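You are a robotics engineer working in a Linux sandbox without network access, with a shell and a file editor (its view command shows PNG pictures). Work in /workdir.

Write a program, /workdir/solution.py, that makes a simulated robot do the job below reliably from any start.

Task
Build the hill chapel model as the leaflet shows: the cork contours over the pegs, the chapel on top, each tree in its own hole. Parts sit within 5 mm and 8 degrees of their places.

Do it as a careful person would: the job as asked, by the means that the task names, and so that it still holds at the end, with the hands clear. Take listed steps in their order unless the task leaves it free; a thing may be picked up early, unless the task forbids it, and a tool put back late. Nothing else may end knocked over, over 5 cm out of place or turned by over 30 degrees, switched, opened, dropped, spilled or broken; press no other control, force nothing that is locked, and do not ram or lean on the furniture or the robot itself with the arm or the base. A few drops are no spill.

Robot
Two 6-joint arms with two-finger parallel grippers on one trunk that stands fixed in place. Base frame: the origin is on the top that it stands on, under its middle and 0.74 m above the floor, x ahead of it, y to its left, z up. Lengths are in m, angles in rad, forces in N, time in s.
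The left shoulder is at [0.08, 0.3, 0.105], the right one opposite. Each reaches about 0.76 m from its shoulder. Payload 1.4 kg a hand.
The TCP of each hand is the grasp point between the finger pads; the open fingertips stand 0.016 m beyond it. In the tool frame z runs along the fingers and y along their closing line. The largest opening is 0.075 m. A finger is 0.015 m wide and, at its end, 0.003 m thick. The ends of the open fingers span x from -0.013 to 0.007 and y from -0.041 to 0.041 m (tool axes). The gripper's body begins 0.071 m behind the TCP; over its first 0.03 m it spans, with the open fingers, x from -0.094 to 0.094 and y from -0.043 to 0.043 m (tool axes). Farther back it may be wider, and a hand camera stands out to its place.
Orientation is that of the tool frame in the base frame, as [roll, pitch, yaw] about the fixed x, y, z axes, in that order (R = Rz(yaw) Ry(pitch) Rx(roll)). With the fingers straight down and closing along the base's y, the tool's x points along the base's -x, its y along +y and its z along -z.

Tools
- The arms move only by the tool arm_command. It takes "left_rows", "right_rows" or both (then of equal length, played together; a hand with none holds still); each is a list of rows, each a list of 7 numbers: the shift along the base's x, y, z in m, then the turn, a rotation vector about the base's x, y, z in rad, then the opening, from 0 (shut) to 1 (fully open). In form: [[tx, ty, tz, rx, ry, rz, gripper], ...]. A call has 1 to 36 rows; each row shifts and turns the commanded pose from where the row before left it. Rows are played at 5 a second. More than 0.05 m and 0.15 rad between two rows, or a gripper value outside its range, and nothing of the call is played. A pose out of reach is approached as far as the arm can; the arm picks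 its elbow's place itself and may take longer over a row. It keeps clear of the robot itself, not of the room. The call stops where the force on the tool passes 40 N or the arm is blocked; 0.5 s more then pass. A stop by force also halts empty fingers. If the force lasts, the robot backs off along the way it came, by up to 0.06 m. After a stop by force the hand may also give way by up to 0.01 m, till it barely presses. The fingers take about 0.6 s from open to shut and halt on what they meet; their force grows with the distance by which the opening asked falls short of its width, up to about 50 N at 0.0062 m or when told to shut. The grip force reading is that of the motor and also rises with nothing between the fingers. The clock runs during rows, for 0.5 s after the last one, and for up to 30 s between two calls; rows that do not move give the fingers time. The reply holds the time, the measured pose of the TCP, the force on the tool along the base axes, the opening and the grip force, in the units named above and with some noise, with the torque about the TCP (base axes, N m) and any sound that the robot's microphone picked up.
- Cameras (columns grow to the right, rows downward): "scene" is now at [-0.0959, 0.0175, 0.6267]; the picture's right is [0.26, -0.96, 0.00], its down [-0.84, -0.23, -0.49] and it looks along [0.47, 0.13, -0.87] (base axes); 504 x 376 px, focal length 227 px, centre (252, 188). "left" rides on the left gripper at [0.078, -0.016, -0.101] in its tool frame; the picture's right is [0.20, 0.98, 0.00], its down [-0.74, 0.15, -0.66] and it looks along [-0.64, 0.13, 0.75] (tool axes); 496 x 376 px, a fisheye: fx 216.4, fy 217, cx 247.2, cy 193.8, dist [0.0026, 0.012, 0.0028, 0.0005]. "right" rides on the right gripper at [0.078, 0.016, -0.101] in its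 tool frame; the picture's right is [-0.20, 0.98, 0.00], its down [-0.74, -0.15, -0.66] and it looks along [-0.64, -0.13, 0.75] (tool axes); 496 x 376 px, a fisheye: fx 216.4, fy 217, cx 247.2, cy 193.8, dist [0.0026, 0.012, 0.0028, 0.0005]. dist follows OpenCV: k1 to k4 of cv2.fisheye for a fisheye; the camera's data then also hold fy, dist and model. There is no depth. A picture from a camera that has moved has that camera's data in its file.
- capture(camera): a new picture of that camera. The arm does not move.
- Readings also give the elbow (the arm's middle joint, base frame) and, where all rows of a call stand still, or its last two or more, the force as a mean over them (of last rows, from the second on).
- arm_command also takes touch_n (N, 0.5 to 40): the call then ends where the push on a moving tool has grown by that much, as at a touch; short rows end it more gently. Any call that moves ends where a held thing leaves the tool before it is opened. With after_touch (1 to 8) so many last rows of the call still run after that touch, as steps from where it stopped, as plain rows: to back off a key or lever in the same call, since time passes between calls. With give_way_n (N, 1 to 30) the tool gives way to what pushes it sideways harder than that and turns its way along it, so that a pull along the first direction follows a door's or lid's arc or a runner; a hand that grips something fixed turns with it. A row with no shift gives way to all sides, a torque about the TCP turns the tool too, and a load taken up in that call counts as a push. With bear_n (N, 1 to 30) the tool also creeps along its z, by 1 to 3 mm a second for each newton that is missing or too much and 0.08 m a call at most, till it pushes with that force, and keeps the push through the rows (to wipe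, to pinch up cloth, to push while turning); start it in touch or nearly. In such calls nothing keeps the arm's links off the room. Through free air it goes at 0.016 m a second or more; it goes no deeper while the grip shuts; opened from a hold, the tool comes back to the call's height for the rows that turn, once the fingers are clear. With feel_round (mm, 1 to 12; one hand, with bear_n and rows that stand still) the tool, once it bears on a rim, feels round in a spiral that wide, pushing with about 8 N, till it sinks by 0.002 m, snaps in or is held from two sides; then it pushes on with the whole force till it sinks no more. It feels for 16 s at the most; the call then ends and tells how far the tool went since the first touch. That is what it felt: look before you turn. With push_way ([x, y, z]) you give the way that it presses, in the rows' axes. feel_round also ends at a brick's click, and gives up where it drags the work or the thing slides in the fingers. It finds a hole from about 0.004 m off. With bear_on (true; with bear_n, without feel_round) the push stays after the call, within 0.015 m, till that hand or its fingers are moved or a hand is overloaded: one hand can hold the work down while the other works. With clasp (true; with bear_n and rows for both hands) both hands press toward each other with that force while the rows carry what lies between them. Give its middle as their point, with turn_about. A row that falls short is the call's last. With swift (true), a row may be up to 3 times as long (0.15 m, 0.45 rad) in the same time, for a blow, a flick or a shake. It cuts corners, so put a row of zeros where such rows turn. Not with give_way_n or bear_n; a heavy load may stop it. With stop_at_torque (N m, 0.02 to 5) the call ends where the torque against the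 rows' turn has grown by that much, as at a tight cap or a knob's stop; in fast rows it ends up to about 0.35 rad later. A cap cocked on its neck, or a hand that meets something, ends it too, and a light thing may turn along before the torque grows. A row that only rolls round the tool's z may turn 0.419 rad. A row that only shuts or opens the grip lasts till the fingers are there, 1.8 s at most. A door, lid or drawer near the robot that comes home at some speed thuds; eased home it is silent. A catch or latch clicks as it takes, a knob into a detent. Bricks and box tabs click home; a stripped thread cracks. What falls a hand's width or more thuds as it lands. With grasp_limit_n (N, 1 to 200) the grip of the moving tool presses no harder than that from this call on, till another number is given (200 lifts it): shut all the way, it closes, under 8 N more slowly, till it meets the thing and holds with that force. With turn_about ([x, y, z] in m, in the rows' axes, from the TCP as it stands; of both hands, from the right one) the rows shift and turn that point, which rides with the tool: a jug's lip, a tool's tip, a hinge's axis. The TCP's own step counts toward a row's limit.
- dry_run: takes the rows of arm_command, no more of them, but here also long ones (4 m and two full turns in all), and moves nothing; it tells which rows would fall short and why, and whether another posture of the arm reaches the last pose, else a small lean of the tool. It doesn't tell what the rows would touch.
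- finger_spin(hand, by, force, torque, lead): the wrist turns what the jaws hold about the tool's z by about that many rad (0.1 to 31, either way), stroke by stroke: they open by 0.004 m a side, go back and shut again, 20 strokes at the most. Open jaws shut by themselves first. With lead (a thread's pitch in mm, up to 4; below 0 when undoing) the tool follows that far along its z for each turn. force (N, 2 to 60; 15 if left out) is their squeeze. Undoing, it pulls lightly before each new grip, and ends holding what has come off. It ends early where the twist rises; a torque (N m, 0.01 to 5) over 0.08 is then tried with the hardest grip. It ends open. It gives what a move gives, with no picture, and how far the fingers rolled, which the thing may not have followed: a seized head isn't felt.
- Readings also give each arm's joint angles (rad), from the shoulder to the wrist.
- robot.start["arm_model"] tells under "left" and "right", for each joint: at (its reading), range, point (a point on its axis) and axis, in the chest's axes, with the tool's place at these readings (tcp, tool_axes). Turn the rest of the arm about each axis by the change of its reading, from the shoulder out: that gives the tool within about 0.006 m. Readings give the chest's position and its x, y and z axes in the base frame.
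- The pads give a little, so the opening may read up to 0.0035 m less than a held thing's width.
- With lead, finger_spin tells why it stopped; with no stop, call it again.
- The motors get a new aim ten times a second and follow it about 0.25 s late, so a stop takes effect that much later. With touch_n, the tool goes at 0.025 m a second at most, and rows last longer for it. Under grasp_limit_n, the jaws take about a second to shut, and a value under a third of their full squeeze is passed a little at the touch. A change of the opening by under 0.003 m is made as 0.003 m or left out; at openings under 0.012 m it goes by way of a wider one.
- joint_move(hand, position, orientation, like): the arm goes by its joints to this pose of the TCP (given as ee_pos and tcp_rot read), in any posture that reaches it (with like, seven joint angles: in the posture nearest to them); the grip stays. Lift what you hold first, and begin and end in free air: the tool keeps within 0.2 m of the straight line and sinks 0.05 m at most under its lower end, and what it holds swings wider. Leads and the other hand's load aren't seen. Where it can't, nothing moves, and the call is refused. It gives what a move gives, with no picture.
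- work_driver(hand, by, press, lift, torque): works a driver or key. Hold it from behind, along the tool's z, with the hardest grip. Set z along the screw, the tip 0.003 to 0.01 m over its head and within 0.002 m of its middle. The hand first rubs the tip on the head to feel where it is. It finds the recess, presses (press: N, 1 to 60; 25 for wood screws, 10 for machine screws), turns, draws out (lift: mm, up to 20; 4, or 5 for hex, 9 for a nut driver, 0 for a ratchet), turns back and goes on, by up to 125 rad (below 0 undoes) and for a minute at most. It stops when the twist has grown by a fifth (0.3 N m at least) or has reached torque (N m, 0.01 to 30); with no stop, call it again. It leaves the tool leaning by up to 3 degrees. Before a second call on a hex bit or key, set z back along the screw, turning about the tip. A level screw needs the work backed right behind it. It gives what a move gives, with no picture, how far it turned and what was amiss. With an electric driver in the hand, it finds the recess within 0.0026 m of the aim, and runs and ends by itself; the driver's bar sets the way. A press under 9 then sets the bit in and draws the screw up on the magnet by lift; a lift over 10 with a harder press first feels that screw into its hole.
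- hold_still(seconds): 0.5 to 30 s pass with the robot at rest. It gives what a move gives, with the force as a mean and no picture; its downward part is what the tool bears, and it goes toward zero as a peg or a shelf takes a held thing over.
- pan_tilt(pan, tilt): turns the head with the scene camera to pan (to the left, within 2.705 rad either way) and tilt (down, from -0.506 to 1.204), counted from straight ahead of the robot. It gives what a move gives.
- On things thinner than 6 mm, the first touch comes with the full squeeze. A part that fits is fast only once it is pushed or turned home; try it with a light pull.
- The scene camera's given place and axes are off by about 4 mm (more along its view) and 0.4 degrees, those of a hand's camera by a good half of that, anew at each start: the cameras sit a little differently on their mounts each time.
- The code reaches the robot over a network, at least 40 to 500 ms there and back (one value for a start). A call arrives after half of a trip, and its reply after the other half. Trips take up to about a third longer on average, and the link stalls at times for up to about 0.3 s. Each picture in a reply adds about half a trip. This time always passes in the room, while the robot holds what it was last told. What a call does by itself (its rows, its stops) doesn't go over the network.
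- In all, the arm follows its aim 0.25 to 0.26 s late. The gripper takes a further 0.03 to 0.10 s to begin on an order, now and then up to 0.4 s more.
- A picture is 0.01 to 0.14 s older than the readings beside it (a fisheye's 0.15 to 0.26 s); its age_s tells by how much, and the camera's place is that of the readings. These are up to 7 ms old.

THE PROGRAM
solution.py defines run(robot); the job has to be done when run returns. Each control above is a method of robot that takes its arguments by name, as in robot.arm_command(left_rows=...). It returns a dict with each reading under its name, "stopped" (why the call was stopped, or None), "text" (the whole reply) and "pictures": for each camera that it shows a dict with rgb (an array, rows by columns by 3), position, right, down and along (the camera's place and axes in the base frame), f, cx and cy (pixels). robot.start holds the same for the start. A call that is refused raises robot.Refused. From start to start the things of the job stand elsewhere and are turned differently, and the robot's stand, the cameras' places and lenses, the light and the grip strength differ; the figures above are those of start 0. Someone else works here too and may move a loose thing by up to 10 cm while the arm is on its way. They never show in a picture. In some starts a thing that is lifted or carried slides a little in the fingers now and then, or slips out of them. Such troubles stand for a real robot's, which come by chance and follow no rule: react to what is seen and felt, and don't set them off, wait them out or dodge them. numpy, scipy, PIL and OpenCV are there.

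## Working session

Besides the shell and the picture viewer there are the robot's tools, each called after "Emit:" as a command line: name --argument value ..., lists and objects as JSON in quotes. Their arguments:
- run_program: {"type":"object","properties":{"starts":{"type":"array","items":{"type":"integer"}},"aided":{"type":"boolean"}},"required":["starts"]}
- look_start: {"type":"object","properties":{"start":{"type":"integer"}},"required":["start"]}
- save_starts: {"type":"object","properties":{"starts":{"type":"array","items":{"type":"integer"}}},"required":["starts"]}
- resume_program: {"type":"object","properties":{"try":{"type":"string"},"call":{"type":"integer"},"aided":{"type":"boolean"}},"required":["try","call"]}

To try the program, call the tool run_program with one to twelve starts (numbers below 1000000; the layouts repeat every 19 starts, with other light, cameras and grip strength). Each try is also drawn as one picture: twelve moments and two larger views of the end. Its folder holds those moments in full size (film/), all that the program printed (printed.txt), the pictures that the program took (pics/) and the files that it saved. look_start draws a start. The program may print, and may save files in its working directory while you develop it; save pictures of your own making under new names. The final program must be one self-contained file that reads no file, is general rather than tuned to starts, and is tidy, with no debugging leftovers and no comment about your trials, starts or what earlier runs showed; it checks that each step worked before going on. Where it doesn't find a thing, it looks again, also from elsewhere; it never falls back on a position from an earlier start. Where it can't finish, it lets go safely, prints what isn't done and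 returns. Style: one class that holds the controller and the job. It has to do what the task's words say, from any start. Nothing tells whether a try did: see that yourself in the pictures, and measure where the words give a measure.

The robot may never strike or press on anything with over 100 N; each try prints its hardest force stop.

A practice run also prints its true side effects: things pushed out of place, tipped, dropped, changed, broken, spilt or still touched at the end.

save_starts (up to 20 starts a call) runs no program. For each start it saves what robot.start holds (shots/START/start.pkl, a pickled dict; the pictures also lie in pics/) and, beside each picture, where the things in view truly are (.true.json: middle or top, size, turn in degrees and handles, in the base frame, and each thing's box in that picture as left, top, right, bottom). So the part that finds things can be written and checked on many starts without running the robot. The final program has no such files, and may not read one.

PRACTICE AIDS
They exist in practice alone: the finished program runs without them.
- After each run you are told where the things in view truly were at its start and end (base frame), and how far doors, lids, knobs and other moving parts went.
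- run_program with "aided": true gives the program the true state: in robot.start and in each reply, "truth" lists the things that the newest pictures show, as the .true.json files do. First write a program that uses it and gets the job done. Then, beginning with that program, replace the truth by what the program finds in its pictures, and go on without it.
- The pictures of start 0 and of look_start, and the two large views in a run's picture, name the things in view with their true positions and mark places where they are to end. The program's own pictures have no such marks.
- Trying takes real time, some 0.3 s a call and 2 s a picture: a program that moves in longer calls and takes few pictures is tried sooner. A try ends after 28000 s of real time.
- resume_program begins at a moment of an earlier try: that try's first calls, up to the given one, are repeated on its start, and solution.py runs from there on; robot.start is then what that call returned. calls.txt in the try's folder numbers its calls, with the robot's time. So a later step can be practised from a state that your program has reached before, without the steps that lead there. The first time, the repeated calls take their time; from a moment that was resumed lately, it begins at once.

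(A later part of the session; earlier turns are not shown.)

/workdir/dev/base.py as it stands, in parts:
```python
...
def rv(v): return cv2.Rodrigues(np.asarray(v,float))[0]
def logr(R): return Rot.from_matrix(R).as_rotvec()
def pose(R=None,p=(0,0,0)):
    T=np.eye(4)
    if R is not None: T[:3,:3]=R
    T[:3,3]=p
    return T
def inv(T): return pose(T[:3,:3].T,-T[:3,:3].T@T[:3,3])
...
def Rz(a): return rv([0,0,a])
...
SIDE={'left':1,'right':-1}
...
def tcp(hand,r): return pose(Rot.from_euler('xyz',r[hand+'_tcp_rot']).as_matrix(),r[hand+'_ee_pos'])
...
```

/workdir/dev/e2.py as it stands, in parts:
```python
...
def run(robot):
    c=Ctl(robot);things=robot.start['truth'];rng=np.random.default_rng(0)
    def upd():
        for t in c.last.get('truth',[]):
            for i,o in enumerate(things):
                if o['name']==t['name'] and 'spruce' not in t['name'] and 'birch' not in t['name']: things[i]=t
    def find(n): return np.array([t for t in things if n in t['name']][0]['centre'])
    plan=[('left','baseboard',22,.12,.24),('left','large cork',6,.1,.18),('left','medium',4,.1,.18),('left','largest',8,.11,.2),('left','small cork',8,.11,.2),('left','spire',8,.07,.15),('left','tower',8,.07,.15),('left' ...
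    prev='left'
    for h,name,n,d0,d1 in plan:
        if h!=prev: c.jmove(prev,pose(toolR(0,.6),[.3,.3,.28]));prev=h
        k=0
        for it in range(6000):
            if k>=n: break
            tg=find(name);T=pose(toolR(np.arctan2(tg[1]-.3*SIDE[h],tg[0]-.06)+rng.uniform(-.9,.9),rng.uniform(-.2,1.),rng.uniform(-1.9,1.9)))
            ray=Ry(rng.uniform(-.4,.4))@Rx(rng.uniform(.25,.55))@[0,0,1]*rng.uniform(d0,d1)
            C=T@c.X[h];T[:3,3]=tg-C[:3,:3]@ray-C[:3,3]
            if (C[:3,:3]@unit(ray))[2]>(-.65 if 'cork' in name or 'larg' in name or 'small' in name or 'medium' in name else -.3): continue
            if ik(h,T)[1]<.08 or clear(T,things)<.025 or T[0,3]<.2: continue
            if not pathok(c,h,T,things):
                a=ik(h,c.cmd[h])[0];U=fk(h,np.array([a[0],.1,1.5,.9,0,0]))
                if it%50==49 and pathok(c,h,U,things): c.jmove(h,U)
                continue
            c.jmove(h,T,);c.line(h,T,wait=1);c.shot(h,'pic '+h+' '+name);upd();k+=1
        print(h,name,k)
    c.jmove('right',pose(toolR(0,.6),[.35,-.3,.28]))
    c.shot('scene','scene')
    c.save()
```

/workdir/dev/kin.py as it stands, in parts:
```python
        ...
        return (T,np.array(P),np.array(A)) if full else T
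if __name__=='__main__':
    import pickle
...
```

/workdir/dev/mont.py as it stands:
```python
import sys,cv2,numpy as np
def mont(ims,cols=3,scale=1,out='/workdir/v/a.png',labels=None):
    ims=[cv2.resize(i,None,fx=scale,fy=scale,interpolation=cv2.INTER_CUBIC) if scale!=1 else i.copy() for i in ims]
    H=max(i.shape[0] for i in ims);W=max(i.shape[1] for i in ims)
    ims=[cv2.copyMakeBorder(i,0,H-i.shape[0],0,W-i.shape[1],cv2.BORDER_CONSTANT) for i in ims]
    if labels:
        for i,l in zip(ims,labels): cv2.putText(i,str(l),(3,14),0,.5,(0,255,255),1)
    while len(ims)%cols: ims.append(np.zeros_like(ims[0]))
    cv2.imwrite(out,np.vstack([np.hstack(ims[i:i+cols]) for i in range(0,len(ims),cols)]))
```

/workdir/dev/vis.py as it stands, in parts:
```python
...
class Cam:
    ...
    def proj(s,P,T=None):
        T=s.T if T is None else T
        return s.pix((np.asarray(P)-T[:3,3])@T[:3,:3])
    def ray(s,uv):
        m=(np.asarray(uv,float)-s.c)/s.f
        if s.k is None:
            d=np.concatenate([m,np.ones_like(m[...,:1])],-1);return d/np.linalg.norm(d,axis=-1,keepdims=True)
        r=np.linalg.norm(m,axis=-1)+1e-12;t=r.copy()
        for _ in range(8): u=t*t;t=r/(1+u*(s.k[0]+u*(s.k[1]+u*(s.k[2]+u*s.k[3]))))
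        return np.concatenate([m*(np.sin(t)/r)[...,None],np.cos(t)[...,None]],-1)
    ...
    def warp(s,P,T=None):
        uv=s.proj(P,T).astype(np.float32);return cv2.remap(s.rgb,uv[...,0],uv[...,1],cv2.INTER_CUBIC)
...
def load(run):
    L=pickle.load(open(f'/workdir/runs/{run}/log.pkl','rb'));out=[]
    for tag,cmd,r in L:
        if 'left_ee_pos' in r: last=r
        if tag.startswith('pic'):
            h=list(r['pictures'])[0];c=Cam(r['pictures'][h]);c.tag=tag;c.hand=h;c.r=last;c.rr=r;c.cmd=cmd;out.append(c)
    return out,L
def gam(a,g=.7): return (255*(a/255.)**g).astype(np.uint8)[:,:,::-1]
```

View /workdir/v/c.png

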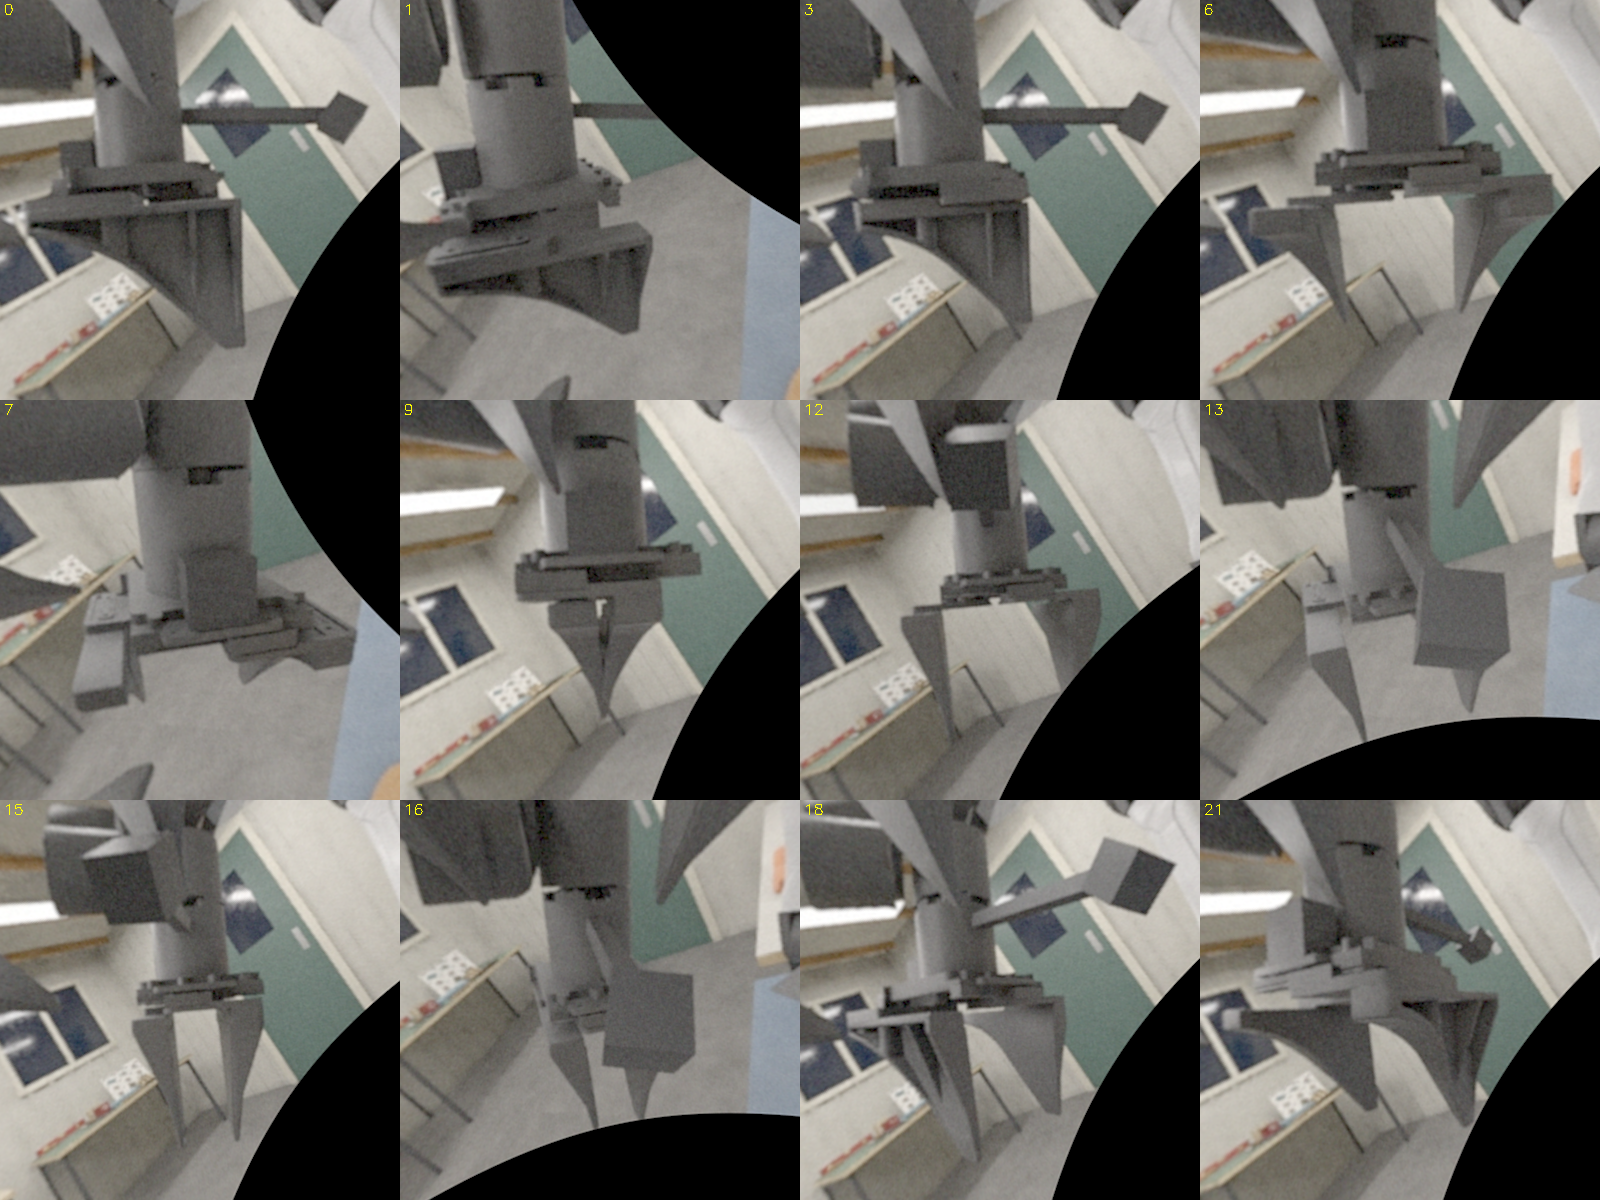

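```bash
cd /workdir/dev; python3 -c "
from vis import *
C,L=load('005_start0')
O=[c for c in C if c.tag=='pic own']
print([(c.hand,c.r[c.hand+'_opening']) for c in O])
D,_=load('003_start1')
ims=[gam(c.rgb[135:335,100:410],.45) for c in (D[13],O[1],O[8],O[12])]
ims=[cv2.resize(i,None,fx=2.5,fy=2.5,interpolation=cv2.INTER_CUBIC) for i in ims]
mont(ims,2,out='/workdir/v/c.png')
c=D[13];X=inv(tcp('right',c.r))@c.T
print(c.proj(np.array([[0.007,.0375,.016],[-.003,.0375,.016],[0.007,-.0375,.016],[-.003,-.0375,.016],[.007,.0375,-.05],[.007,-.0375,-.05]]),X)*2.5-[250,337.5])
"
```

```text
[('right', 0.075), ('right', 0.0), ('right', 0.075), ('right', 0.0), ('right', 0.0749), ('right', 0.0298), ('right', 0.0749), ('right', 0.0749), ('left', 0.0749), ('left', 0.0598), ('left', 0.045), ('left', 0.0299), ('left', 0.0149), ('left', 0.0)]
[[507.4006  33.919 ]
 [509.5757  66.866 ]
 [223.5558  84.7169]
 [236.2651 113.675 ]
 [587.2246 242.8087]
 [155.9591 295.4564]]
```

View /workdir/v/c.png

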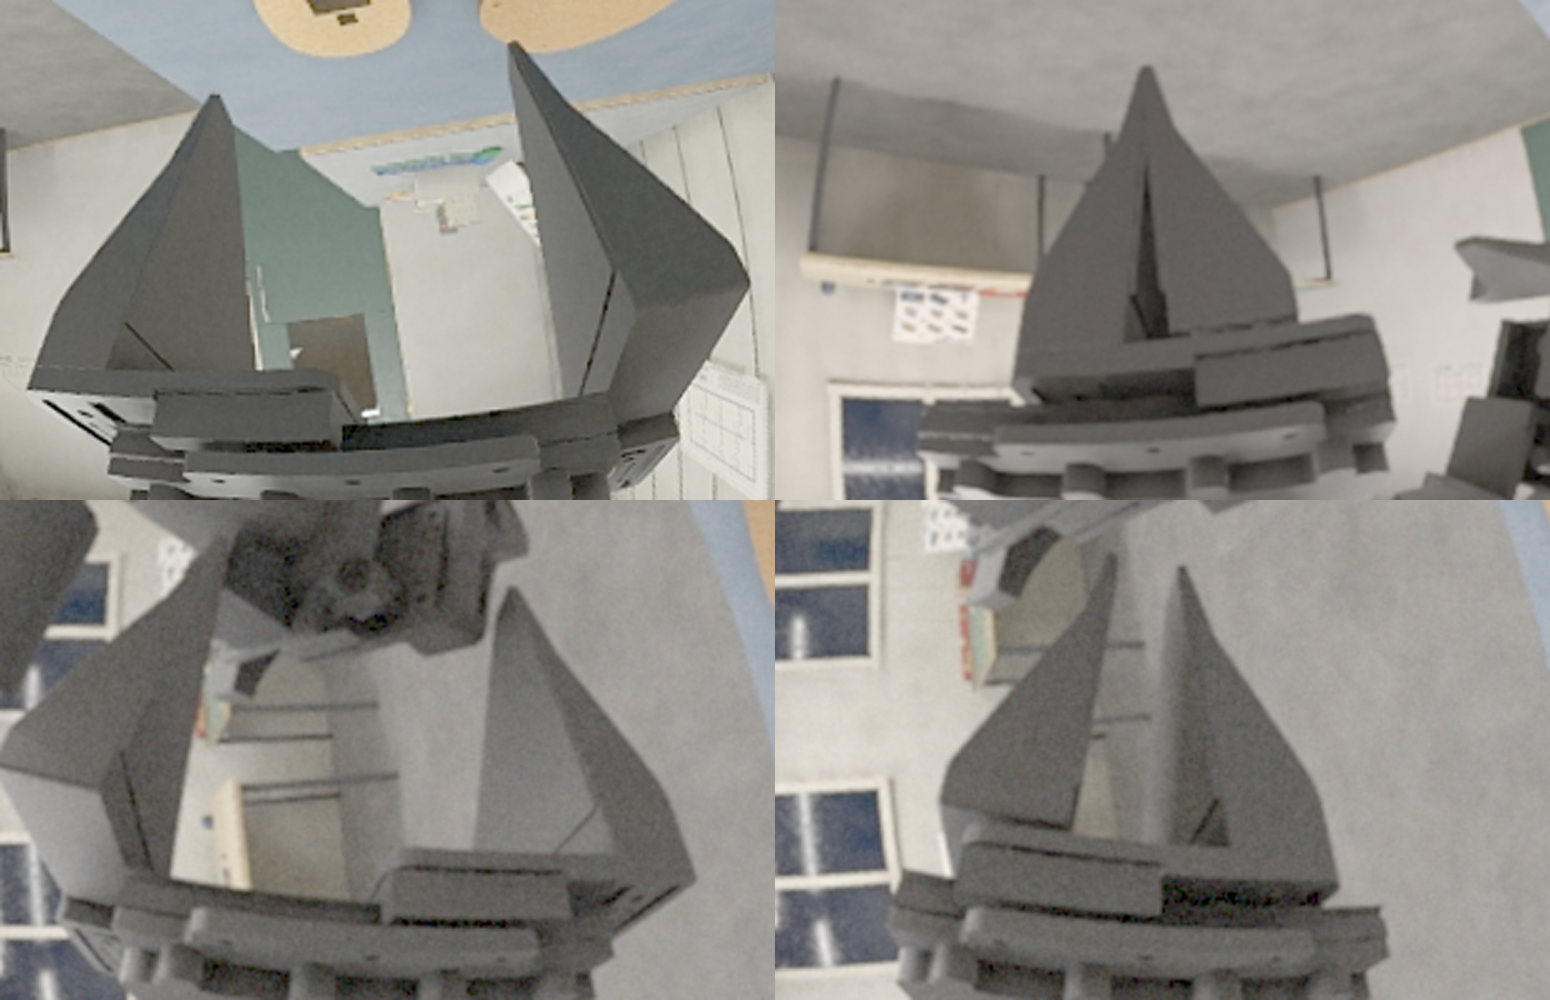

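```bash
cd /workdir/dev; cat > fit.py <<'EOF'
from vis import *
from scipy.spatial import ConvexHull
COL=dict(table=(85,105,130),board=(80,105,70),wood=(190,130,70),dark_cork=(185,125,70),pale_cork=(205,155,90),white=(215,210,195),stone=(150,145,135),roof=(70,70,72),copper=(60,130,100),spruce=(40,75,45),birch=(200,150,25),trunk=(70,45,30),rack=(75,75,75),hand=(38,38,38))
OPP=np.array([[.2,.2,.2],[.7,-.7,0],[.4,.4,-.8]])
def rect(w,d,z,x=0,y=0): return np.array([[x-w/2,y-d/2,z],[x+w/2,y-d/2,z],[x+w/2,y+d/2,z],[x-w/2,y+d/2,z]])
def circle(r,z,x=0,y=0,n=16):
    a=np.arange(n)*2*np.pi/n;return np.c_[x+r*np.cos(a),y+r*np.sin(a),np.full(n,z)]
class Piece:
    def __init__(s,rings,colour=None,round_=False,holes=(),use=True):
        s.V=np.array(rings,float);s.colour=np.array(COL.get(colour,(0,0,0)),float);s.round=round_;s.holes=holes;s.use=use
        e=ConvexHull(s.V.reshape(-1,3)).equations;e=e[np.unique(e.round(5),axis=0,return_index=True)[1]]
        s.N=e[:,:3];s.D=e[:,3];s.mid=s.V.reshape(-1,3).mean(0);s.rad=np.linalg.norm(s.V-s.mid,axis=2).max()
    def span(s,o,d):
        k=d@s.N.T;k[np.abs(k)<1e-9]=1e-9;t=-(s.N@o+s.D)/k
        a=np.where(k<0,t,-np.inf);b=np.where(k>0,t,np.inf)
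        return a.max(1),b.min(1),a.argmax(1),b.argmin(1)
    def segs(s):
        V=s.V;A=[V.reshape(-1,3)];B=[np.roll(V,-1,1).reshape(-1,3)]
        if V.shape[1]<=8: A.append(V[:-1].reshape(-1,3));B.append(V[1:].reshape(-1,3))
        return np.vstack(A),np.vstack(B)
    def rim(s,eye):
        c=s.V.mean(1);r=np.linalg.norm(s.V[:,0]-c,axis=1);e=eye-c[0];h=np.hypot(e[0],e[1]);az=np.arctan2(e[1],e[0])
        z=c[:,2];A=[];B=[]
        k=np.gradient(r,z);co=(r+k*(eye[2]-z))/max(h,1e-6)
        for sg in(1,-1):
            a=az+sg*np.arccos(np.clip(co,-1,1));P=c+np.c_[r*np.cos(a),r*np.sin(a),0*r];ok=(np.abs(co[:-1])<1)|(np.abs(co[1:])<1)
            A.append(P[:-1][ok]);B.append(P[1:][ok])
        return np.vstack(A),np.vstack(B)
class Solid:
    def __init__(s,name,pieces,T=None): s.name=name;s.pieces=pieces;s.T=np.eye(4) if T is None else T
    def segs(s,eye):
        S=[q.rim(eye) if q.round else q.segs() for p in s.pieces if p.use for q in (p,*p.holes)]
        return np.vstack([a for a,b in S]),np.vstack([b for a,b in S])
def cast(solids,o,d):
    n=len(d);depth=np.where(d[:,2]<-1e-6,o[2]/np.maximum(-d[:,2],1e-6),9.);col=np.tile(np.array(COL['table'],float),(n,1))
    for S in solids:
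        R=S.T[:3,:3];ol=(o-S.T[:3,3])@R;dl=d@R
        for p in S.pieces:
            m=p.mid-ol;al=dl@m;i=np.flatnonzero((m@m-al*al<p.rad**2)&(al>-p.rad))
            if not len(i): continue
            a,b,ia,_=p.span(ol,dl[i]);N=p.N[ia];sh=np.ones(len(i))
            for h in p.holes:
                j=np.flatnonzero(a<b)
                c,e,_,ie=h.span(ol,dl[i[j]]);k=(c<=a[j]+1e-5)&(a[j]<e);j=j[k];a[j]=e[k];N[j]=-h.N[ie[k]];sh[j]=.7
            k=(a<b)&(a>0)&(a<depth[i]);depth[i[k]]=a[k]
            col[i[k]]=p.colour*(sh[k]*(.55+.45*np.maximum(N[k]@R[2],0)))[:,None]
    return depth,col
def sample(img,uv):
    sh=uv.shape[:-1];u=uv.reshape(sh[0],-1,2).astype(np.float32)
    return cv2.remap(img,u[...,0],u[...,1],cv2.INTER_CUBIC,borderMode=cv2.BORDER_REPLICATE).reshape(*sh,-1)
def expect(cam,T,solids,targets,gap=3.):
    """Visible edge samples of targets."""
    o=T[:3,3];X=[];D=[];W=[];SEG=[];FR=[]
    for k,S in enumerate(targets):
        A,B=S.segs(inv(S.T)[:3]@[*o,1]);A=A@S.T[:3,:3].T+S.T[:3,3];B=B@S.T[:3,:3].T+S.T[:3,3]
        ln=np.linalg.norm(cam.proj(A,T)-cam.proj(B,T),axis=1);m=np.where(ln>1,np.clip(np.round(ln/gap),1,60),0).astype(int)
        i=np.repeat(np.arange(len(A)),m);f=(np.arange(len(i))-np.repeat(np.cumsum(m)-m,m)+.5)/m[i]
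        X.append(A[i]+(B-A)[i]*f[:,None]);D.append((B-A)[i]);W.append(np.full(len(i),k));SEG.append(i);FR.append(f)
    X,D,W,SEG,FR=map(np.concatenate,(X,D,W,SEG,FR))
    uv=cam.proj(X,T);t=cam.proj(X+D*1e-3,T)-uv;t/=np.linalg.norm(t,axis=1)[:,None]+1e-15;n=np.c_[-t[:,1],t[:,0]]
    H,Wd=cam.rgb.shape[:2];ok=(uv>3).all(1)&(uv<[Wd-4,H-4]).all(1)&((X-o)@T[:3,2]>0)
    if cam.k is not None: ok&=np.linalg.norm(uv-cam.c,axis=1)<240
    X,W,uv,n,SEG,FR=(a[ok] for a in(X,W,uv,n,SEG,FR));dist=np.linalg.norm(X-o,axis=1)
    ok=cast(solids,o,(X-o)/dist[:,None])[0]>dist-.0012
    X,W,uv,n,SEG,FR=(a[ok] for a in(X,W,uv,n,SEG,FR));N=len(X)
    off=np.array([-2.,-.6,.6,2.])
    col=cast(solids,o,cam.ray((uv[None]+off[:,None,None]*n).reshape(-1,2))@T[:3,:3].T)[1].reshape(4,N,3)@OPP.T
    step=col[2]-col[1];mag=np.linalg.norm(step,axis=1)
    mess=np.linalg.norm(col[3]-col[2],axis=1)+np.linalg.norm(col[1]-col[0],axis=1)
    ok=(mag>9)&(mess<.6*mag)
    X,W,uv,n,SEG,FR,step,mag=(a[ok] for a in(X,W,uv,n,SEG,FR,step,mag))
    G=np.stack([((cam.proj(X+e,T)-uv)*n).sum(1) for e in np.eye(3)*1e-6],1)*1e6
    return dict(X=X,who=W,uv=uv,n=n,seg=SEG,fr=FR,dir=step/mag[:,None],mag=mag,G=G)
def match(cam,E,reach):
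    if not hasattr(cam,'opp'): cam.opp=(cam.img@OPP.T).astype(np.float32)
    if not len(E['X']): E['r']=E['w']=np.zeros(0);return E
    s=np.arange(-reach-1.5,reach+1.6,.5);n=E['n'];t=np.c_[n[:,1],-n[:,0]]
    uv=E['uv'][:,None]+s[None,:,None]*n[:,None]
    prof=sum(sample(cam.opp,uv+k*t[:,None]) for k in(-1,0,1))/3
    g=prof[:,4:]-prof[:,:-4];s=s[2:-2];sc=np.einsum('nsc,nc->ns',g,E['dir'])
    good=np.maximum(sc,0)*np.maximum(sc,0)/(np.linalg.norm(g,axis=2)+1e-6)
    pk=(sc[:,1:-1]>=sc[:,:-2])&(sc[:,1:-1]>sc[:,2:])
    val=np.where(pk,np.minimum(good[:,1:-1],.6*E['mag'][:,None])*np.exp(-.5*(s[1:-1]/reach)**2),0);j=val.argmax(1)+1;i=np.arange(len(j))
    a,b,c=sc[i,j-1],sc[i,j],sc[i,j+1]
    E['r']=s[j]+np.clip(.25*(a-c)/np.minimum(a-2*b+c,-1e-6),-.5,.5)
    q=good[i,j]*(val.max(1)>0);E['w']=np.where((q>2.5)&(q>.12*E['mag']),np.minimum(q/15,1),0)
    return E
def twist(T,d,about):
    R=rv(d[3:]);return pose(R@T[:3,:3],R@(T[:3,3]-about)+about+d[:3])
def camfit(cam,solids,targets,sched,prior=(.01,.05),T0=None):
    T=cam.T.copy() if T0 is None else T0.copy();Tp=T.copy()
    for reach in sched:
        E=match(cam,expect(cam,T,solids(T),targets),reach);o=T[:3,3].copy()
        J=-np.c_[E['G'],np.cross(E['X']-o,E['G'])];L=np.diag(np.repeat([prior[0]**-2,prior[1]**-2],3))
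        e=np.r_[Tp[:3,3]-T[:3,3],logr(Tp[:3,:3]@T[:3,:3].T)];d=np.zeros(6)
        for sg in np.geomspace(reach/2,max(.4,reach/10),8):
            w=E['w']/(1+((E['r']-J@d)/sg)**2)**2/max(1,reach/4)**2;d=np.linalg.solve(J.T@(J*w[:,None])+L,J.T@(w*E['r'])+L@e)
        T=twist(T,d,o)
    E['res']=E['r']-J@d;return T,E
def draw(cam,E,scale=2,box=None):
    im=cv2.resize(gam(cam.rgb,.7),None,fx=scale,fy=scale,interpolation=cv2.INTER_CUBIC)
    r=E.get('res',E['r'])
    for u,x,w in zip((E['uv']+(E['r']-r)[:,None]*E['n']+.5)*scale-.5,r,E['w']):
        cv2.circle(im,tuple(np.round(u*16).astype(int)),12,(255,0,0) if w==0 else (0,255,0) if abs(x)<.7 else (0,0,255),-1,cv2.LINE_AA,4)
    if box is not None:
        u=(E['uv'].mean(0)*scale).astype(int);im=cv2.getRectSubPix(im,(box,box),(float(u[0]),float(u[1])))
    return im
EOF
cat > init_shapes.py <<'EOF'
from fit import *
C,L=load('004_start0');th=L[0][2]['truth'];out={}
for name,key,i in [('largest','largest',38),('large','large cork',24),('medium','medium',67),('small','small cork',45),('smallest','smallest',72)]:
    t=[t for t in th if key in t['name']][0];c=C[i]
    X,Y=np.meshgrid(np.arange(-.16,.16,.0005),np.arange(-.12,.12,.0005))
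    im=c.warp(np.stack([X,Y,X*0],-1)@Rz(np.radians(t['yaw'])).T+[*t['centre'][:2],.01]).astype(float)
    m=((im[...,0]-im[...,2]>35)&(im[...,0]>105)).astype(np.uint8)
    n,lab=cv2.connectedComponents(m);k=np.bincount(lab[200:280,280:360].ravel())[1:].argmax()+1;m=(lab==k).astype(np.uint8)
    cs,hi=cv2.findContours(m,cv2.RETR_CCOMP,cv2.CHAIN_APPROX_NONE)
    w=lambda p:np.array(p,float)*.0005+[-.16,-.12]
    outer=w(cv2.convexHull(max(cs,key=cv2.contourArea))[:,0]);holes=[(w(h[:,0]).mean(0),np.sqrt(cv2.contourArea(h))*.5) for h,x in zip(cs,hi[0]) if x[3]>=0 and cv2.contourArea(h)>20]
    pg=sorted([h for h in holes if 8<h[1]<18],key=lambda h:h[0][0]);a,b=pg[0][0],pg[-1][0]
    ang=np.arctan2(*(b-a)[::-1]);R=Rz(ang)[:2,:2];sc=.0475/np.linalg.norm(b-a)
    f=lambda p:((p-a)@R)*sc+[-.0225,0]
    o=f(outer);print(name,np.degrees(ang),sc,o.min(0),o.max(0),t['size'],[(f(h[0]),round(h[1],1)) for h in holes])
    out[name]=o
pickle.dump(out,open('init.pkl','wb'))
EOF
python3 init_shapes.py
```

```text
largest 3.8657627364031084 1.0259092513125334 [-0.0682 -0.0928] [0.1501 0.0521] [0.221, 0.148, 0.01] [(array([0.025, 0.   ]), np.float64(13.8)), (array([-0.0225,  0.    ]), np.float64(10.8)), (array([ 0.1363, -0.0246]), np.float64(3.3)), (array([-0.0001, -0.    ]), np.float64(29.0)), (array([ 0.0457, -0.083 ]), np.float64(4.0))]
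large 2.716919659199054 0.9878461914938357 [-0.0636 -0.0747] [0.13   0.0489] [0.193, 0.124, 0.01] [(array([0.1133, 0.0126]), np.float64(4.8)), (array([0.025, 0.   ]), np.float64(13.6)), (array([-0.0225,  0.    ]), np.float64(10.6)), (array([-0.0002,  0.0001]), np.float64(29.4)), (array([ 0.0869, -0.0502]), np.float64(5.4)), (array([-0.018 , -0.0599]), np.float64(4.6))]
medium 24.084546038174622 0.7347690493080897 [-0.0371 -0.046 ] [0.0816 0.0437] [0.165, 0.1, 0.01] [(array([-0.0076,  0.0152]), np.float64(12.4)), (array([ 0.025, -0.   ]), np.float64(14.8)), (array([-0.0206,  0.0093]), np.float64(2.8)), (array([0.0078, 0.0081]), np.float64(31.2)), (array([-0.0209,  0.0053]), np.float64(2.4)), (array([-0.0286,  0.0043]), np.float64(2.6)), (array([-0.0336,  0.0021]), np.float64(3.6)), (array([-0.0225,  0.    ]), np.float64(10.4))]
small 4.076338940228998 1.0492934644066438 [-0.0535 -0.0408] [0.085  0.0343] [0.14, 0.078, 0.01] [(array([ 0.025, -0.   ]), np.float64(12.5)), (array([-0.0225,  0.    ]), np.float64(10.1)), (array([-0.0001,  0.0001]), np.float64(27.3))]
smallest 0.4701027255056925 0.9427381500466374 [-0.0469 -0.0253] [0.0724 0.0262] [0.12, 0.054, 0.01] [(array([0.025, 0.   ]), np.float64(15.4)), (array([-0.0225,  0.    ]), np.float64(12.0))]
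```

```bash
cd /workdir/dev; sed -i "s/('medium','medium',67)/('medium','medium',64)/; s/im\[...,0\]>105/im[...,0]>(90 if name=='medium' else 105)/" init_shapes.py; python3 init_shapes.py | grep medium | cut -c1-200
cat > shapes.py <<'EOF'
from fit import *
import os
NA=48;ANG=np.arange(NA)*2*np.pi/NA
CORKS=['largest','large','medium','small','smallest']
CEN=dict(largest=(.04,-.02),large=(.033,-.013),medium=(.023,-.007),small=(.016,-.003),smallest=(.013,0))
NH=9
def basis(a): return np.stack([np.ones_like(a)]+[f(k*a) for k in range(1,NH+1) for f in(np.cos,np.sin)],1)
SIZE=dict(largest=(.221,.148),large=(.193,.124),medium=(.165,.1),small=(.14,.078),smallest=(.12,.054))
def outline(name,coef):
    r=basis(ANG)@coef;return CEN[name]+np.c_[np.cos(ANG),np.sin(ANG)]*r[:,None]*np.array(SIZE[name])/2
def initial():
    I=pickle.load(open('/workdir/dev/init.pkl','rb'));P={}
    for n in CORKS:
        o=I[n];o=np.vstack([o+(np.roll(o,-1,0)-o)*f for f in np.arange(0,1,.1)]);u=(o-CEN[n])/(np.array(SIZE[n])/2)
        a=np.arctan2(u[:,1],u[:,0]);r=np.interp(ANG,a%(2*np.pi),np.hypot(*u.T),period=2*np.pi)
        P[n]=np.linalg.lstsq(basis(ANG),r,rcond=None)[0]
    P.update(board=np.array([.04,-.02,.03,.25,.176]),pegs=np.array([-.0225,.01,.01,.025,.016,.01,.092,.0015,.0015]),holes=np.array([-.0225,.011,.011,.025,.017,.011,.027,.031]),
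      th_largest=np.array([.138,-.025,.046,-.084]),th_large=np.array([.1133,.0126,.0869,-.0502,-.018,-.06]),th_r=np.array([.0025]),
      tower=np.array([.028,.058,.01,.066,.0015]),nave=np.array([.065,.034,.026,.044,.065,.034]),spire=np.array([.028,.008,.05]),
      rack=np.array([.235,.025,.016]),spruce=np.array([.004,.0075,.0095,.01,.009,.007,.0048,.0026,.0005,.018,.002]),birch=np.array([.004,.008,.0105,.011,.0105,.009,.006,.001,.022,.002]))
    return P
SPZ=np.array([0,.04,.11,.22,.38,.55,.7,.85,1]);BIZ=np.array([0,.06,.2,.42,.64,.8,.93,1])
def build(name,P):
    if name=='baseboard':
        x,y,h,L,W=P['board'];a,aw,ad,b,bw,bd,top,ch,cv=P['pegs']
        return [Piece([rect(L,W,z,x,y) for z in(0,h)],'board')]+[Piece([rect(w,d,h,u),rect(w,d,top-cv,u),rect(w-2*ch,d-2*ch,top,u)],'wood') for u,w,d in((a,aw,ad),(b,bw,bd))]
    if name in CORKS:
        a,aw,ad,b,bw,bd,ww,wd=P['holes'];o=outline(name,P[name]);zs=(0,.01)
        H=[Piece([rect(w,d,z,u) for z in zs]) for u,w,d in[(a,aw,ad),(b,bw,bd),(0,ww,wd)][:2 if name=='smallest' else 3]]
        for x,y in P.get('th_'+name,np.zeros(0)).reshape(-1,2): H.append(Piece([circle(P['th_r'][0],z,x,y,10) for z in zs]))
        return [Piece([np.c_[o,np.full(NA,z)] for z in zs],'pale_cork' if name in('large','small') else 'dark_cork',holes=H)]
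    if name=='tower':
        w,h,s,top,ch=P['tower'];return [Piece([rect(w,w,0),rect(w,w,h)],'white'),Piece([rect(s,s,h),rect(s,s,top-ch),rect(s-2*ch,s-2*ch,top)],'wood')]
    if name=='nave':
        L,W,h,top,L2,W2=P['nave'];return [Piece([rect(L,W,0),rect(L,W,h)],'stone'),Piece([rect(L2,W2,h),rect(L2,1e-4,top)],'roof')]
    if name=='spire':
        w,h,top=P['spire'];return [Piece([rect(w,w,0),rect(w,w,h),rect(3e-4,3e-4,top)],'copper')]
    if name=='rack':
        L,W,h=P['rack'];return [Piece([rect(L,W,0),rect(L,W,h)],'rack')]
    v=P[name];Z,H=(SPZ,.064) if name=='spruce' else (BIZ,.05);z0=v[-2]
    return [Piece([circle(r,z0+(H-z0)*f) for r,f in zip(v[:-2],Z)],name,True),Piece([circle(v[-1],z) for z in(0,z0/2,z0+.001)],'trunk',True)]
FZ=[(.016,-.003,.005,.002),(0,-.016,.007,.006),(-.02,-.032,.007,.014),(-.048,-.07,.007,.026),(-.066,-.07,.007,.026)]
def hand(T,opening,pad=.003):
    P=[]
    for sg in(1,-1):
        P.append(Piece([[[x0-pad,sg*(opening/2-pad),z+pad],[x1+pad,sg*(opening/2-pad),z+pad],[x1+pad,sg*(opening/2+t+pad),z+pad],[x0-pad,sg*(opening/2+t+pad),z+pad]] for z,x0,x1,t in FZ],'hand',use=False))
    P.append(Piece([rect(.11,.14,z,-.044) for z in(-.058,-.2)],'hand',use=False))
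    return Solid('hand',P,T)
def short(n): return n.replace('model ','').replace(' cork contour','').replace('chapel ','').replace('hill ','')
def fromtruth(t,P):
    n=short(t['name']);R=Rz(np.radians(t['yaw']));c=np.array([*t['centre'][:2],t['foot_top_z'][0]])
    if n=='baseboard': c-=R@[*P['board'][:2],0]
    if n in CORKS: o=outline(n,P[n]);c-=R@[*(o.max(0)+o.min(0))/2,0]
    return Solid(n,build(n,P),pose(R,c))
def world(th,P):
    W=[fromtruth(t,P) for t in th if 'leaflet' not in t['name'] and 'tape' not in t['name']]
    tr=[s for s in W if s.name in('spruce','birch')]
    W.append(Solid('rack',build('rack',P),pose(tr[0].T[:3,:3],[*np.mean([s.T[:2,3] for s in tr],0),0])))
    return W
EOF
cat > s1.py <<'EOF'
from shapes import *
P=initial();C,L=load('004_start0');W=world(L[0][2]['truth'],P)
tg=[s for s in W if s.name in CORKS+['baseboard','tower']];out=[]
t0=time.time()
for i,c in enumerate(C):
    X=inv(tcp(c.hand,c.r))@c.T
    T,E=camfit(c,lambda T:W+[hand(T@inv(X),.075)],tg,(20,14,9,5,3,2))
    g=((np.abs(E['res'])<1)&(E['w']>0)).mean();out.append((T,g,len(E['w'])));c.E=E
    if i%6==0: print(i,c.hand,len(E['w']),round(g,2),((T@inv(X))[:3,3]-tcp(c.hand,c.r)[:3,3])*1000,np.degrees(logr(T[:3,:3]@c.T[:3,:3].T)).round(1))
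print(time.time()-t0,np.array([o[1] for o in out]).round(1))
pickle.dump(out,open('s1.pkl','wb'))
mont([draw(C[i],C[i].E,1.5) for i in(0,9,24,64)],2,out='/workdir/v/c.png')
EOF
python3 s1.py
```

```text
medium 1.2640647287058773 0.9526039406101291 [-0.0584 -0.0538] [0.1045 0.0411] [0.165, 0.1, 0.01] [(array([0.025, 0.   ]), np.float64(13.8)), (array([-0.0225,  0.    ]), np.float64(11.5)), (array([-0.
0 left 649 0.65 [-7.9884 -1.8439  5.6228] [-2.  -3.3 -3. ]
6 left 428 0.64 [-5.0551  3.4533 10.1638] [ 0.  -2.6 -3.7]
12 left 506 0.69 [-7.7775 -1.2489  4.6119] [-1.5 -2.6 -3.6]
18 left 678 0.7 [-4.6893 -5.5596  8.3174] [ 0.3 -2.3 -3.3]
24 left 583 0.63 [-2.2155 -7.6853 -0.8699] [-2.3 -0.5 -2.8]
30 left 521 0.7 [-3.6456 -9.7458 -2.1139] [-1.2 -0.1 -3.6]
36 left 473 0.59 [2.3096 1.3323 3.8725] [-0.9 -0.9 -3.9]
42 left 295 0.61 [4.0166 1.0158 3.8831] [-1.8  0.8 -4.4]
48 left 386 0.81 [-4.5453  0.5729  6.4576] [-0.7 -1.2 -2.6]
54 left 326 0.75 [-5.1081 -0.1719  7.1305] [ 1.1 -1.5 -3.2]
60 left 215 0.81 [-2.3589 -9.5307  3.9009] [-1.2 -1.  -3.4]
66 right 453 0.61 [11.4096 -8.2423  2.5689] [-3.5 -3.9  1.1]
72 right 431 0.61 [-0.5702 -7.8593 -8.4263] [-3.   0.7 -0.7]
78 right 226 0.66 [ 4.2177 -8.5511 -9.3929] [-2.7  0.7 -0.8]
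84 right 513 0.68 [-0.0455 -8.7334 -4.6258] [-3.2 -1.1 -1.6]
7.6988959312438965 [0.6 0.6 0.6 0.6 0.5 0.8 0.6 0.6 0.8 0.6 0.6 0.5 0.7 0.7 0.7 0.6 0.6 0.6 0.7 0.6 0.7 0.6 0.7 0.6 0.6 0.6 0.6 0.6 0.7 0.6 0.7 0.8 0.7 0.7 0.7 0.6 0.6 0.7 0.7
 0.7 0.7 0.8 0.6 0.8 0.7 0.6 0.7 0.8 0.8 0.8 0.8 0.8 0.9 0.8 0.8 0.8 0.8 0.7 0.9 0.8 0.8 0.8 0.6 0.6 0.7 0.5 0.6 0.7 0.7 0.5 0.6 0.6 0.6 0.6 0.7 0.6 0.8 0.6
 0.7 0.8 0.6 0.7 0.7 0.7 0.7 0.7 0.7 0.7 0.7 0.6]
```

View /workdir/v/c.png

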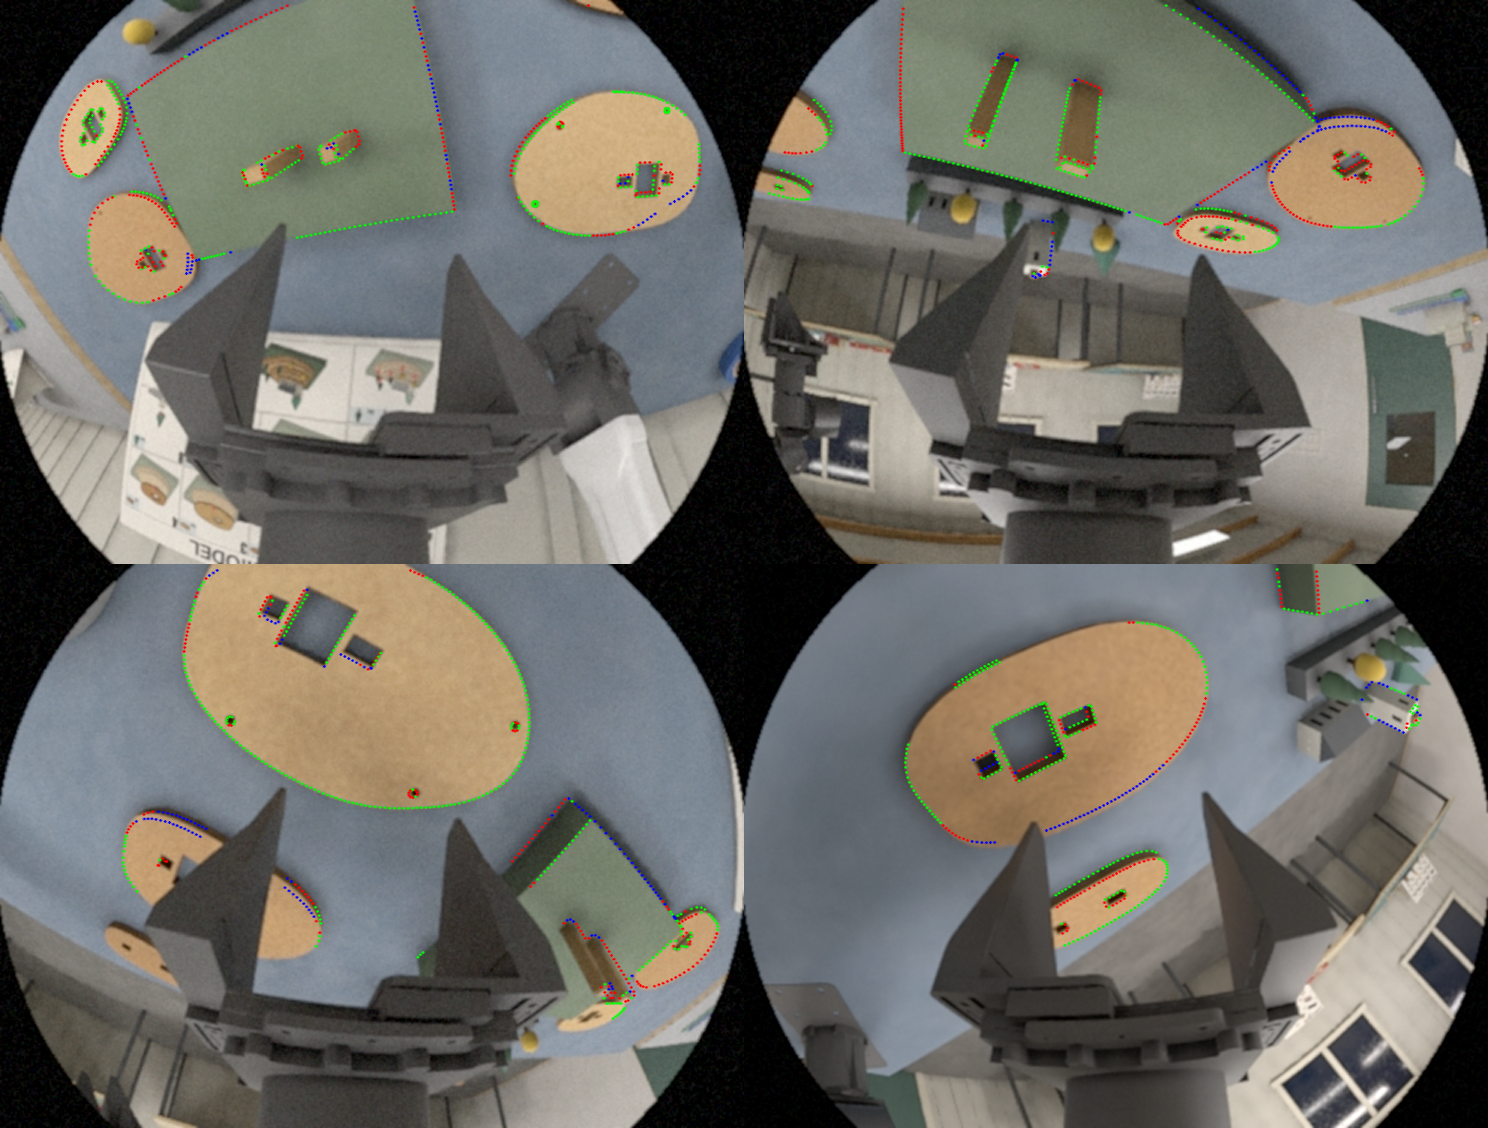

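```bash
cd /workdir/dev; cat > ba.py <<'EOF'
from shapes import *
import sys,copy
from scipy import sparse
from scipy.sparse.linalg import spsolve
DEP=dict(baseboard=['board','pegs'],**{n:[n,'holes']+(['th_'+n,'th_r'] if n in('largest','large') else []) for n in CORKS},**{n:[n] for n in('tower','nave','spire','rack','spruce','birch')})
def bundle(P,sets,sched,fixed=(),intr=True):
    """sets: list of (cams, world). cams have .Te"""
    idx={};n=0
    for k,v in P.items(): idx[k]=n;n+=len(v)
    nshape=n;P0=copy.deepcopy(P)
    for C,W in sets:
        for s in W: s.i=n;n+=3;s.T0=getattr(s,'T0',s.T.copy())
        for c in C: c.i=n;n+=6
        for h in SIDE:
            for c in C:
                if c.hand==h: c.ii=n
            n+=5
    for reach in sched:
        var={}
        for name,keys in DEP.items():
            var[name]=[]
            for k in keys:
                for j in range(len(P[k])):
                    Q=dict(P);Q[k]=P[k].copy();Q[k][j]+=1e-6;var[name].append((idx[k]+j,Solid(name,build(name,Q))))
        rows=[];rr=[];ww=[];who=[]
        for C,W in sets:
            for s in W: s.pieces=build(s.name,P)
            for c in C:
                X=inv(tcp(c.hand,c.r))@c.T
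                E=match(c,expect(c,c.Te,W+[hand(c.Te@inv(X),c.r[c.hand+'_opening'])],W),reach);c.E=E
                m=len(E['r']);J=np.zeros((m,n),np.float32);o=c.Te[:3,3];G=E['G']
                J[:,c.i:c.i+6]=-np.c_[G,np.cross(E['X']-o,G)]
                u=(E['uv']-c.c)/c.f
                if intr: J[:,c.ii:c.ii+5]=np.c_[E['n'],E['n']*u,np.sign(E['dir'][:,0])]
                for k,s in enumerate(W):
                    i=np.flatnonzero(E['who']==k)
                    if not len(i): continue
                    J[i,s.i:s.i+3]=np.c_[G[i,:2],np.cross(E['X'][i]-s.T[:3,3],G[i])[:,2]]
                    eye=inv(s.T)[:3]@[*o,1];A,B=s.segs(eye);f=E['fr'][i,None];g=E['seg'][i];Gl=G[i]@s.T[:3,:3]
                    for col,v in var[s.name]:
                        A2,B2=v.segs(eye)
                        if len(A2)==len(A): J[i,col]=((((A2-A)[g]*(1-f)+(B2-B)[g]*f))*Gl).sum(1)*1e6
                rows.append(sparse.csr_matrix(J).astype(float));rr.append(E['r']);ww.append(E['w']*np.clip(.2/np.linalg.norm(E['X']-o,axis=1),0,1)**2);who+= [W[k].name for k in E['who']]
        J=sparse.vstack(rows).tocsr();r=np.concatenate(rr);w0=np.concatenate(ww);lam=np.zeros(n);e=np.zeros(n)
        for k,v in P.items():
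            sl=slice(idx[k],idx[k]+len(v));lam[sl]=(.02 if k in CORKS else .002)**-2;e[sl]=P0[k]-v
        for k,j in fixed: lam[idx[k]+j]=1e14
        for C,W in sets:
            for s in W:
                lam[s.i:s.i+3]=np.array([.001,.001,.01])**-2*(1e4 if s.name=='baseboard' else 1);e[s.i:s.i+3]=[*(s.T0-s.T)[:2,3],logr(s.T0[:3,:3]@s.T[:3,:3].T)[2]]
            for c in C: lam[c.i:c.i+6]=np.repeat([.01,.05],3)**-2;lam[c.ii:c.ii+5]=1
        lam[lam==0]=1;d=np.zeros(n)
        for sg in np.geomspace(reach/2,max(.35,reach/8),5):
            w=w0/(1+((r-J@d)/sg)**2)**2;d=spsolve((J.T@sparse.diags(w)@J+sparse.diags(lam)).tocsc(),J.T@(w*r)+lam*e)
        for k in P: P[k]=P[k]+d[idx[k]:idx[k]+len(P[k])]
        info=[]
        for C,W in sets:
            for s in W: s.T=twist(s.T,np.array([*d[s.i:s.i+2],0,0,0,d[s.i+2]]),s.T[:3,3].copy())
            for c in C:
                c.Te=twist(c.Te,d[c.i:c.i+6],c.Te[:3,3].copy());c.c=c.c+d[c.ii:c.ii+2];c.f=c.f+d[c.ii+2:c.ii+4]
            info+=[(h,np.r_[c.c,c.f,d[c.ii+4]].round(2)) for h in SIDE for c in [c for c in C if c.hand==h][:1]]
        res=np.abs(r-J@d);ok=w0>0;who=np.array(who)
        print(reach,'med',np.median(res[ok]).round(3),{str(k):float(np.median(res[ok&(who==k)]).round(2)) for k in np.unique(who)} if reach==sched[-1] else '',flush=True)
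    print(info)
def report(P):
    for k,v in P.items():
        if k in CORKS: o=outline(k,v);print(k,o.min(0)*1e3,o.max(0)*1e3,np.ptp(o,axis=0)*1e3)
        else: print(k,(v*1e3).round(2))
if __name__=='__main__':
    P=initial();C,L=load('004_start0');W=world(L[0][2]['truth'],P)
    for c,o in zip(C,pickle.load(open('s1.pkl','rb'))): c.Te=o[0]
    bundle(P,[(C,W)],(6,5,4,3,3,2,2),fixed=[('board',3),('board',4),('holes',0)])
    report(P)
    pickle.dump((P,[c.Te for c in C],[s.T for s in W]),open('ba1.pkl','wb'))
EOF
time python3 ba.py
```

```text
6 med 0.156 
5 med 0.145 
4 med 0.142 
3 med 0.138 
3 med 0.138 
2 med 0.135 {'baseboard': 0.18, 'birch': 0.18, 'large': 0.1, 'largest': 0.13, 'medium': 0.1, 'nave': 0.14, 'rack': 0.14, 'small': 0.12, 'smallest': 0.1, 'spire': 0.17, 'spruce': 0.2, 'tower': 0.17}
2 med 0.135 {'baseboard': 0.18, 'birch': 0.18, 'large': 0.1, 'largest': 0.13, 'medium': 0.1, 'nave': 0.14, 'rack': 0.14, 'small': 0.12, 'smallest': 0.1, 'spire': 0.17, 'spruce': 0.19, 'tower': 0.17}
[('left', array([246.93, 193.58, 216.47, 216.81,  -0.27])), ('right', array([247.77, 194.2 , 216.47, 216.83,  -0.26]))]
largest [-68.8636 -95.6742] [152.5581  52.9203] [221.4217 148.5945]
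large [-64.1433 -76.341 ] [129.1634  47.9061] [193.3067 124.247 ]
medium [-58.7802 -58.2443] [105.8126  41.6595] [164.5929  99.9038]
small [-53.6028 -42.6451] [87.2223 35.498 ] [140.825   78.1431]
smallest [-47.8158 -27.0043] [71.7825 26.6699] [119.5984  53.6742]
board [ 39.99 -18.34  29.79 250.   176.  ]
pegs [-20.07  10.11  10.28  28.07  16.19  10.19  91.98   1.94   2.7 ]
holes [-22.5   10.76  10.79  25.55  16.8   10.8   27.05  32.07]
th_largest [138.74 -24.75  48.51 -85.52]
th_large [112.48  12.63  88.07 -50.23 -18.31 -61.42]
th_r [2.64]
tower [27.86 58.24 10.11 66.12  1.59]
nave [65.1  34.15 26.12 44.07 65.13 34.15]
spire [28.31 11.08 52.67]
rack [220.91  26.17  20.27]
spruce [ 3.89  9.62 10.12 10.13  8.41  6.24  5.21  2.97  0.79 22.18  2.53]
birch [ 3.95  8.97 10.53 11.13 11.01  9.42  6.93  3.3  21.63  2.49]
real	0m26.270s
user	0m25.686s
sys	0m0.748s
```

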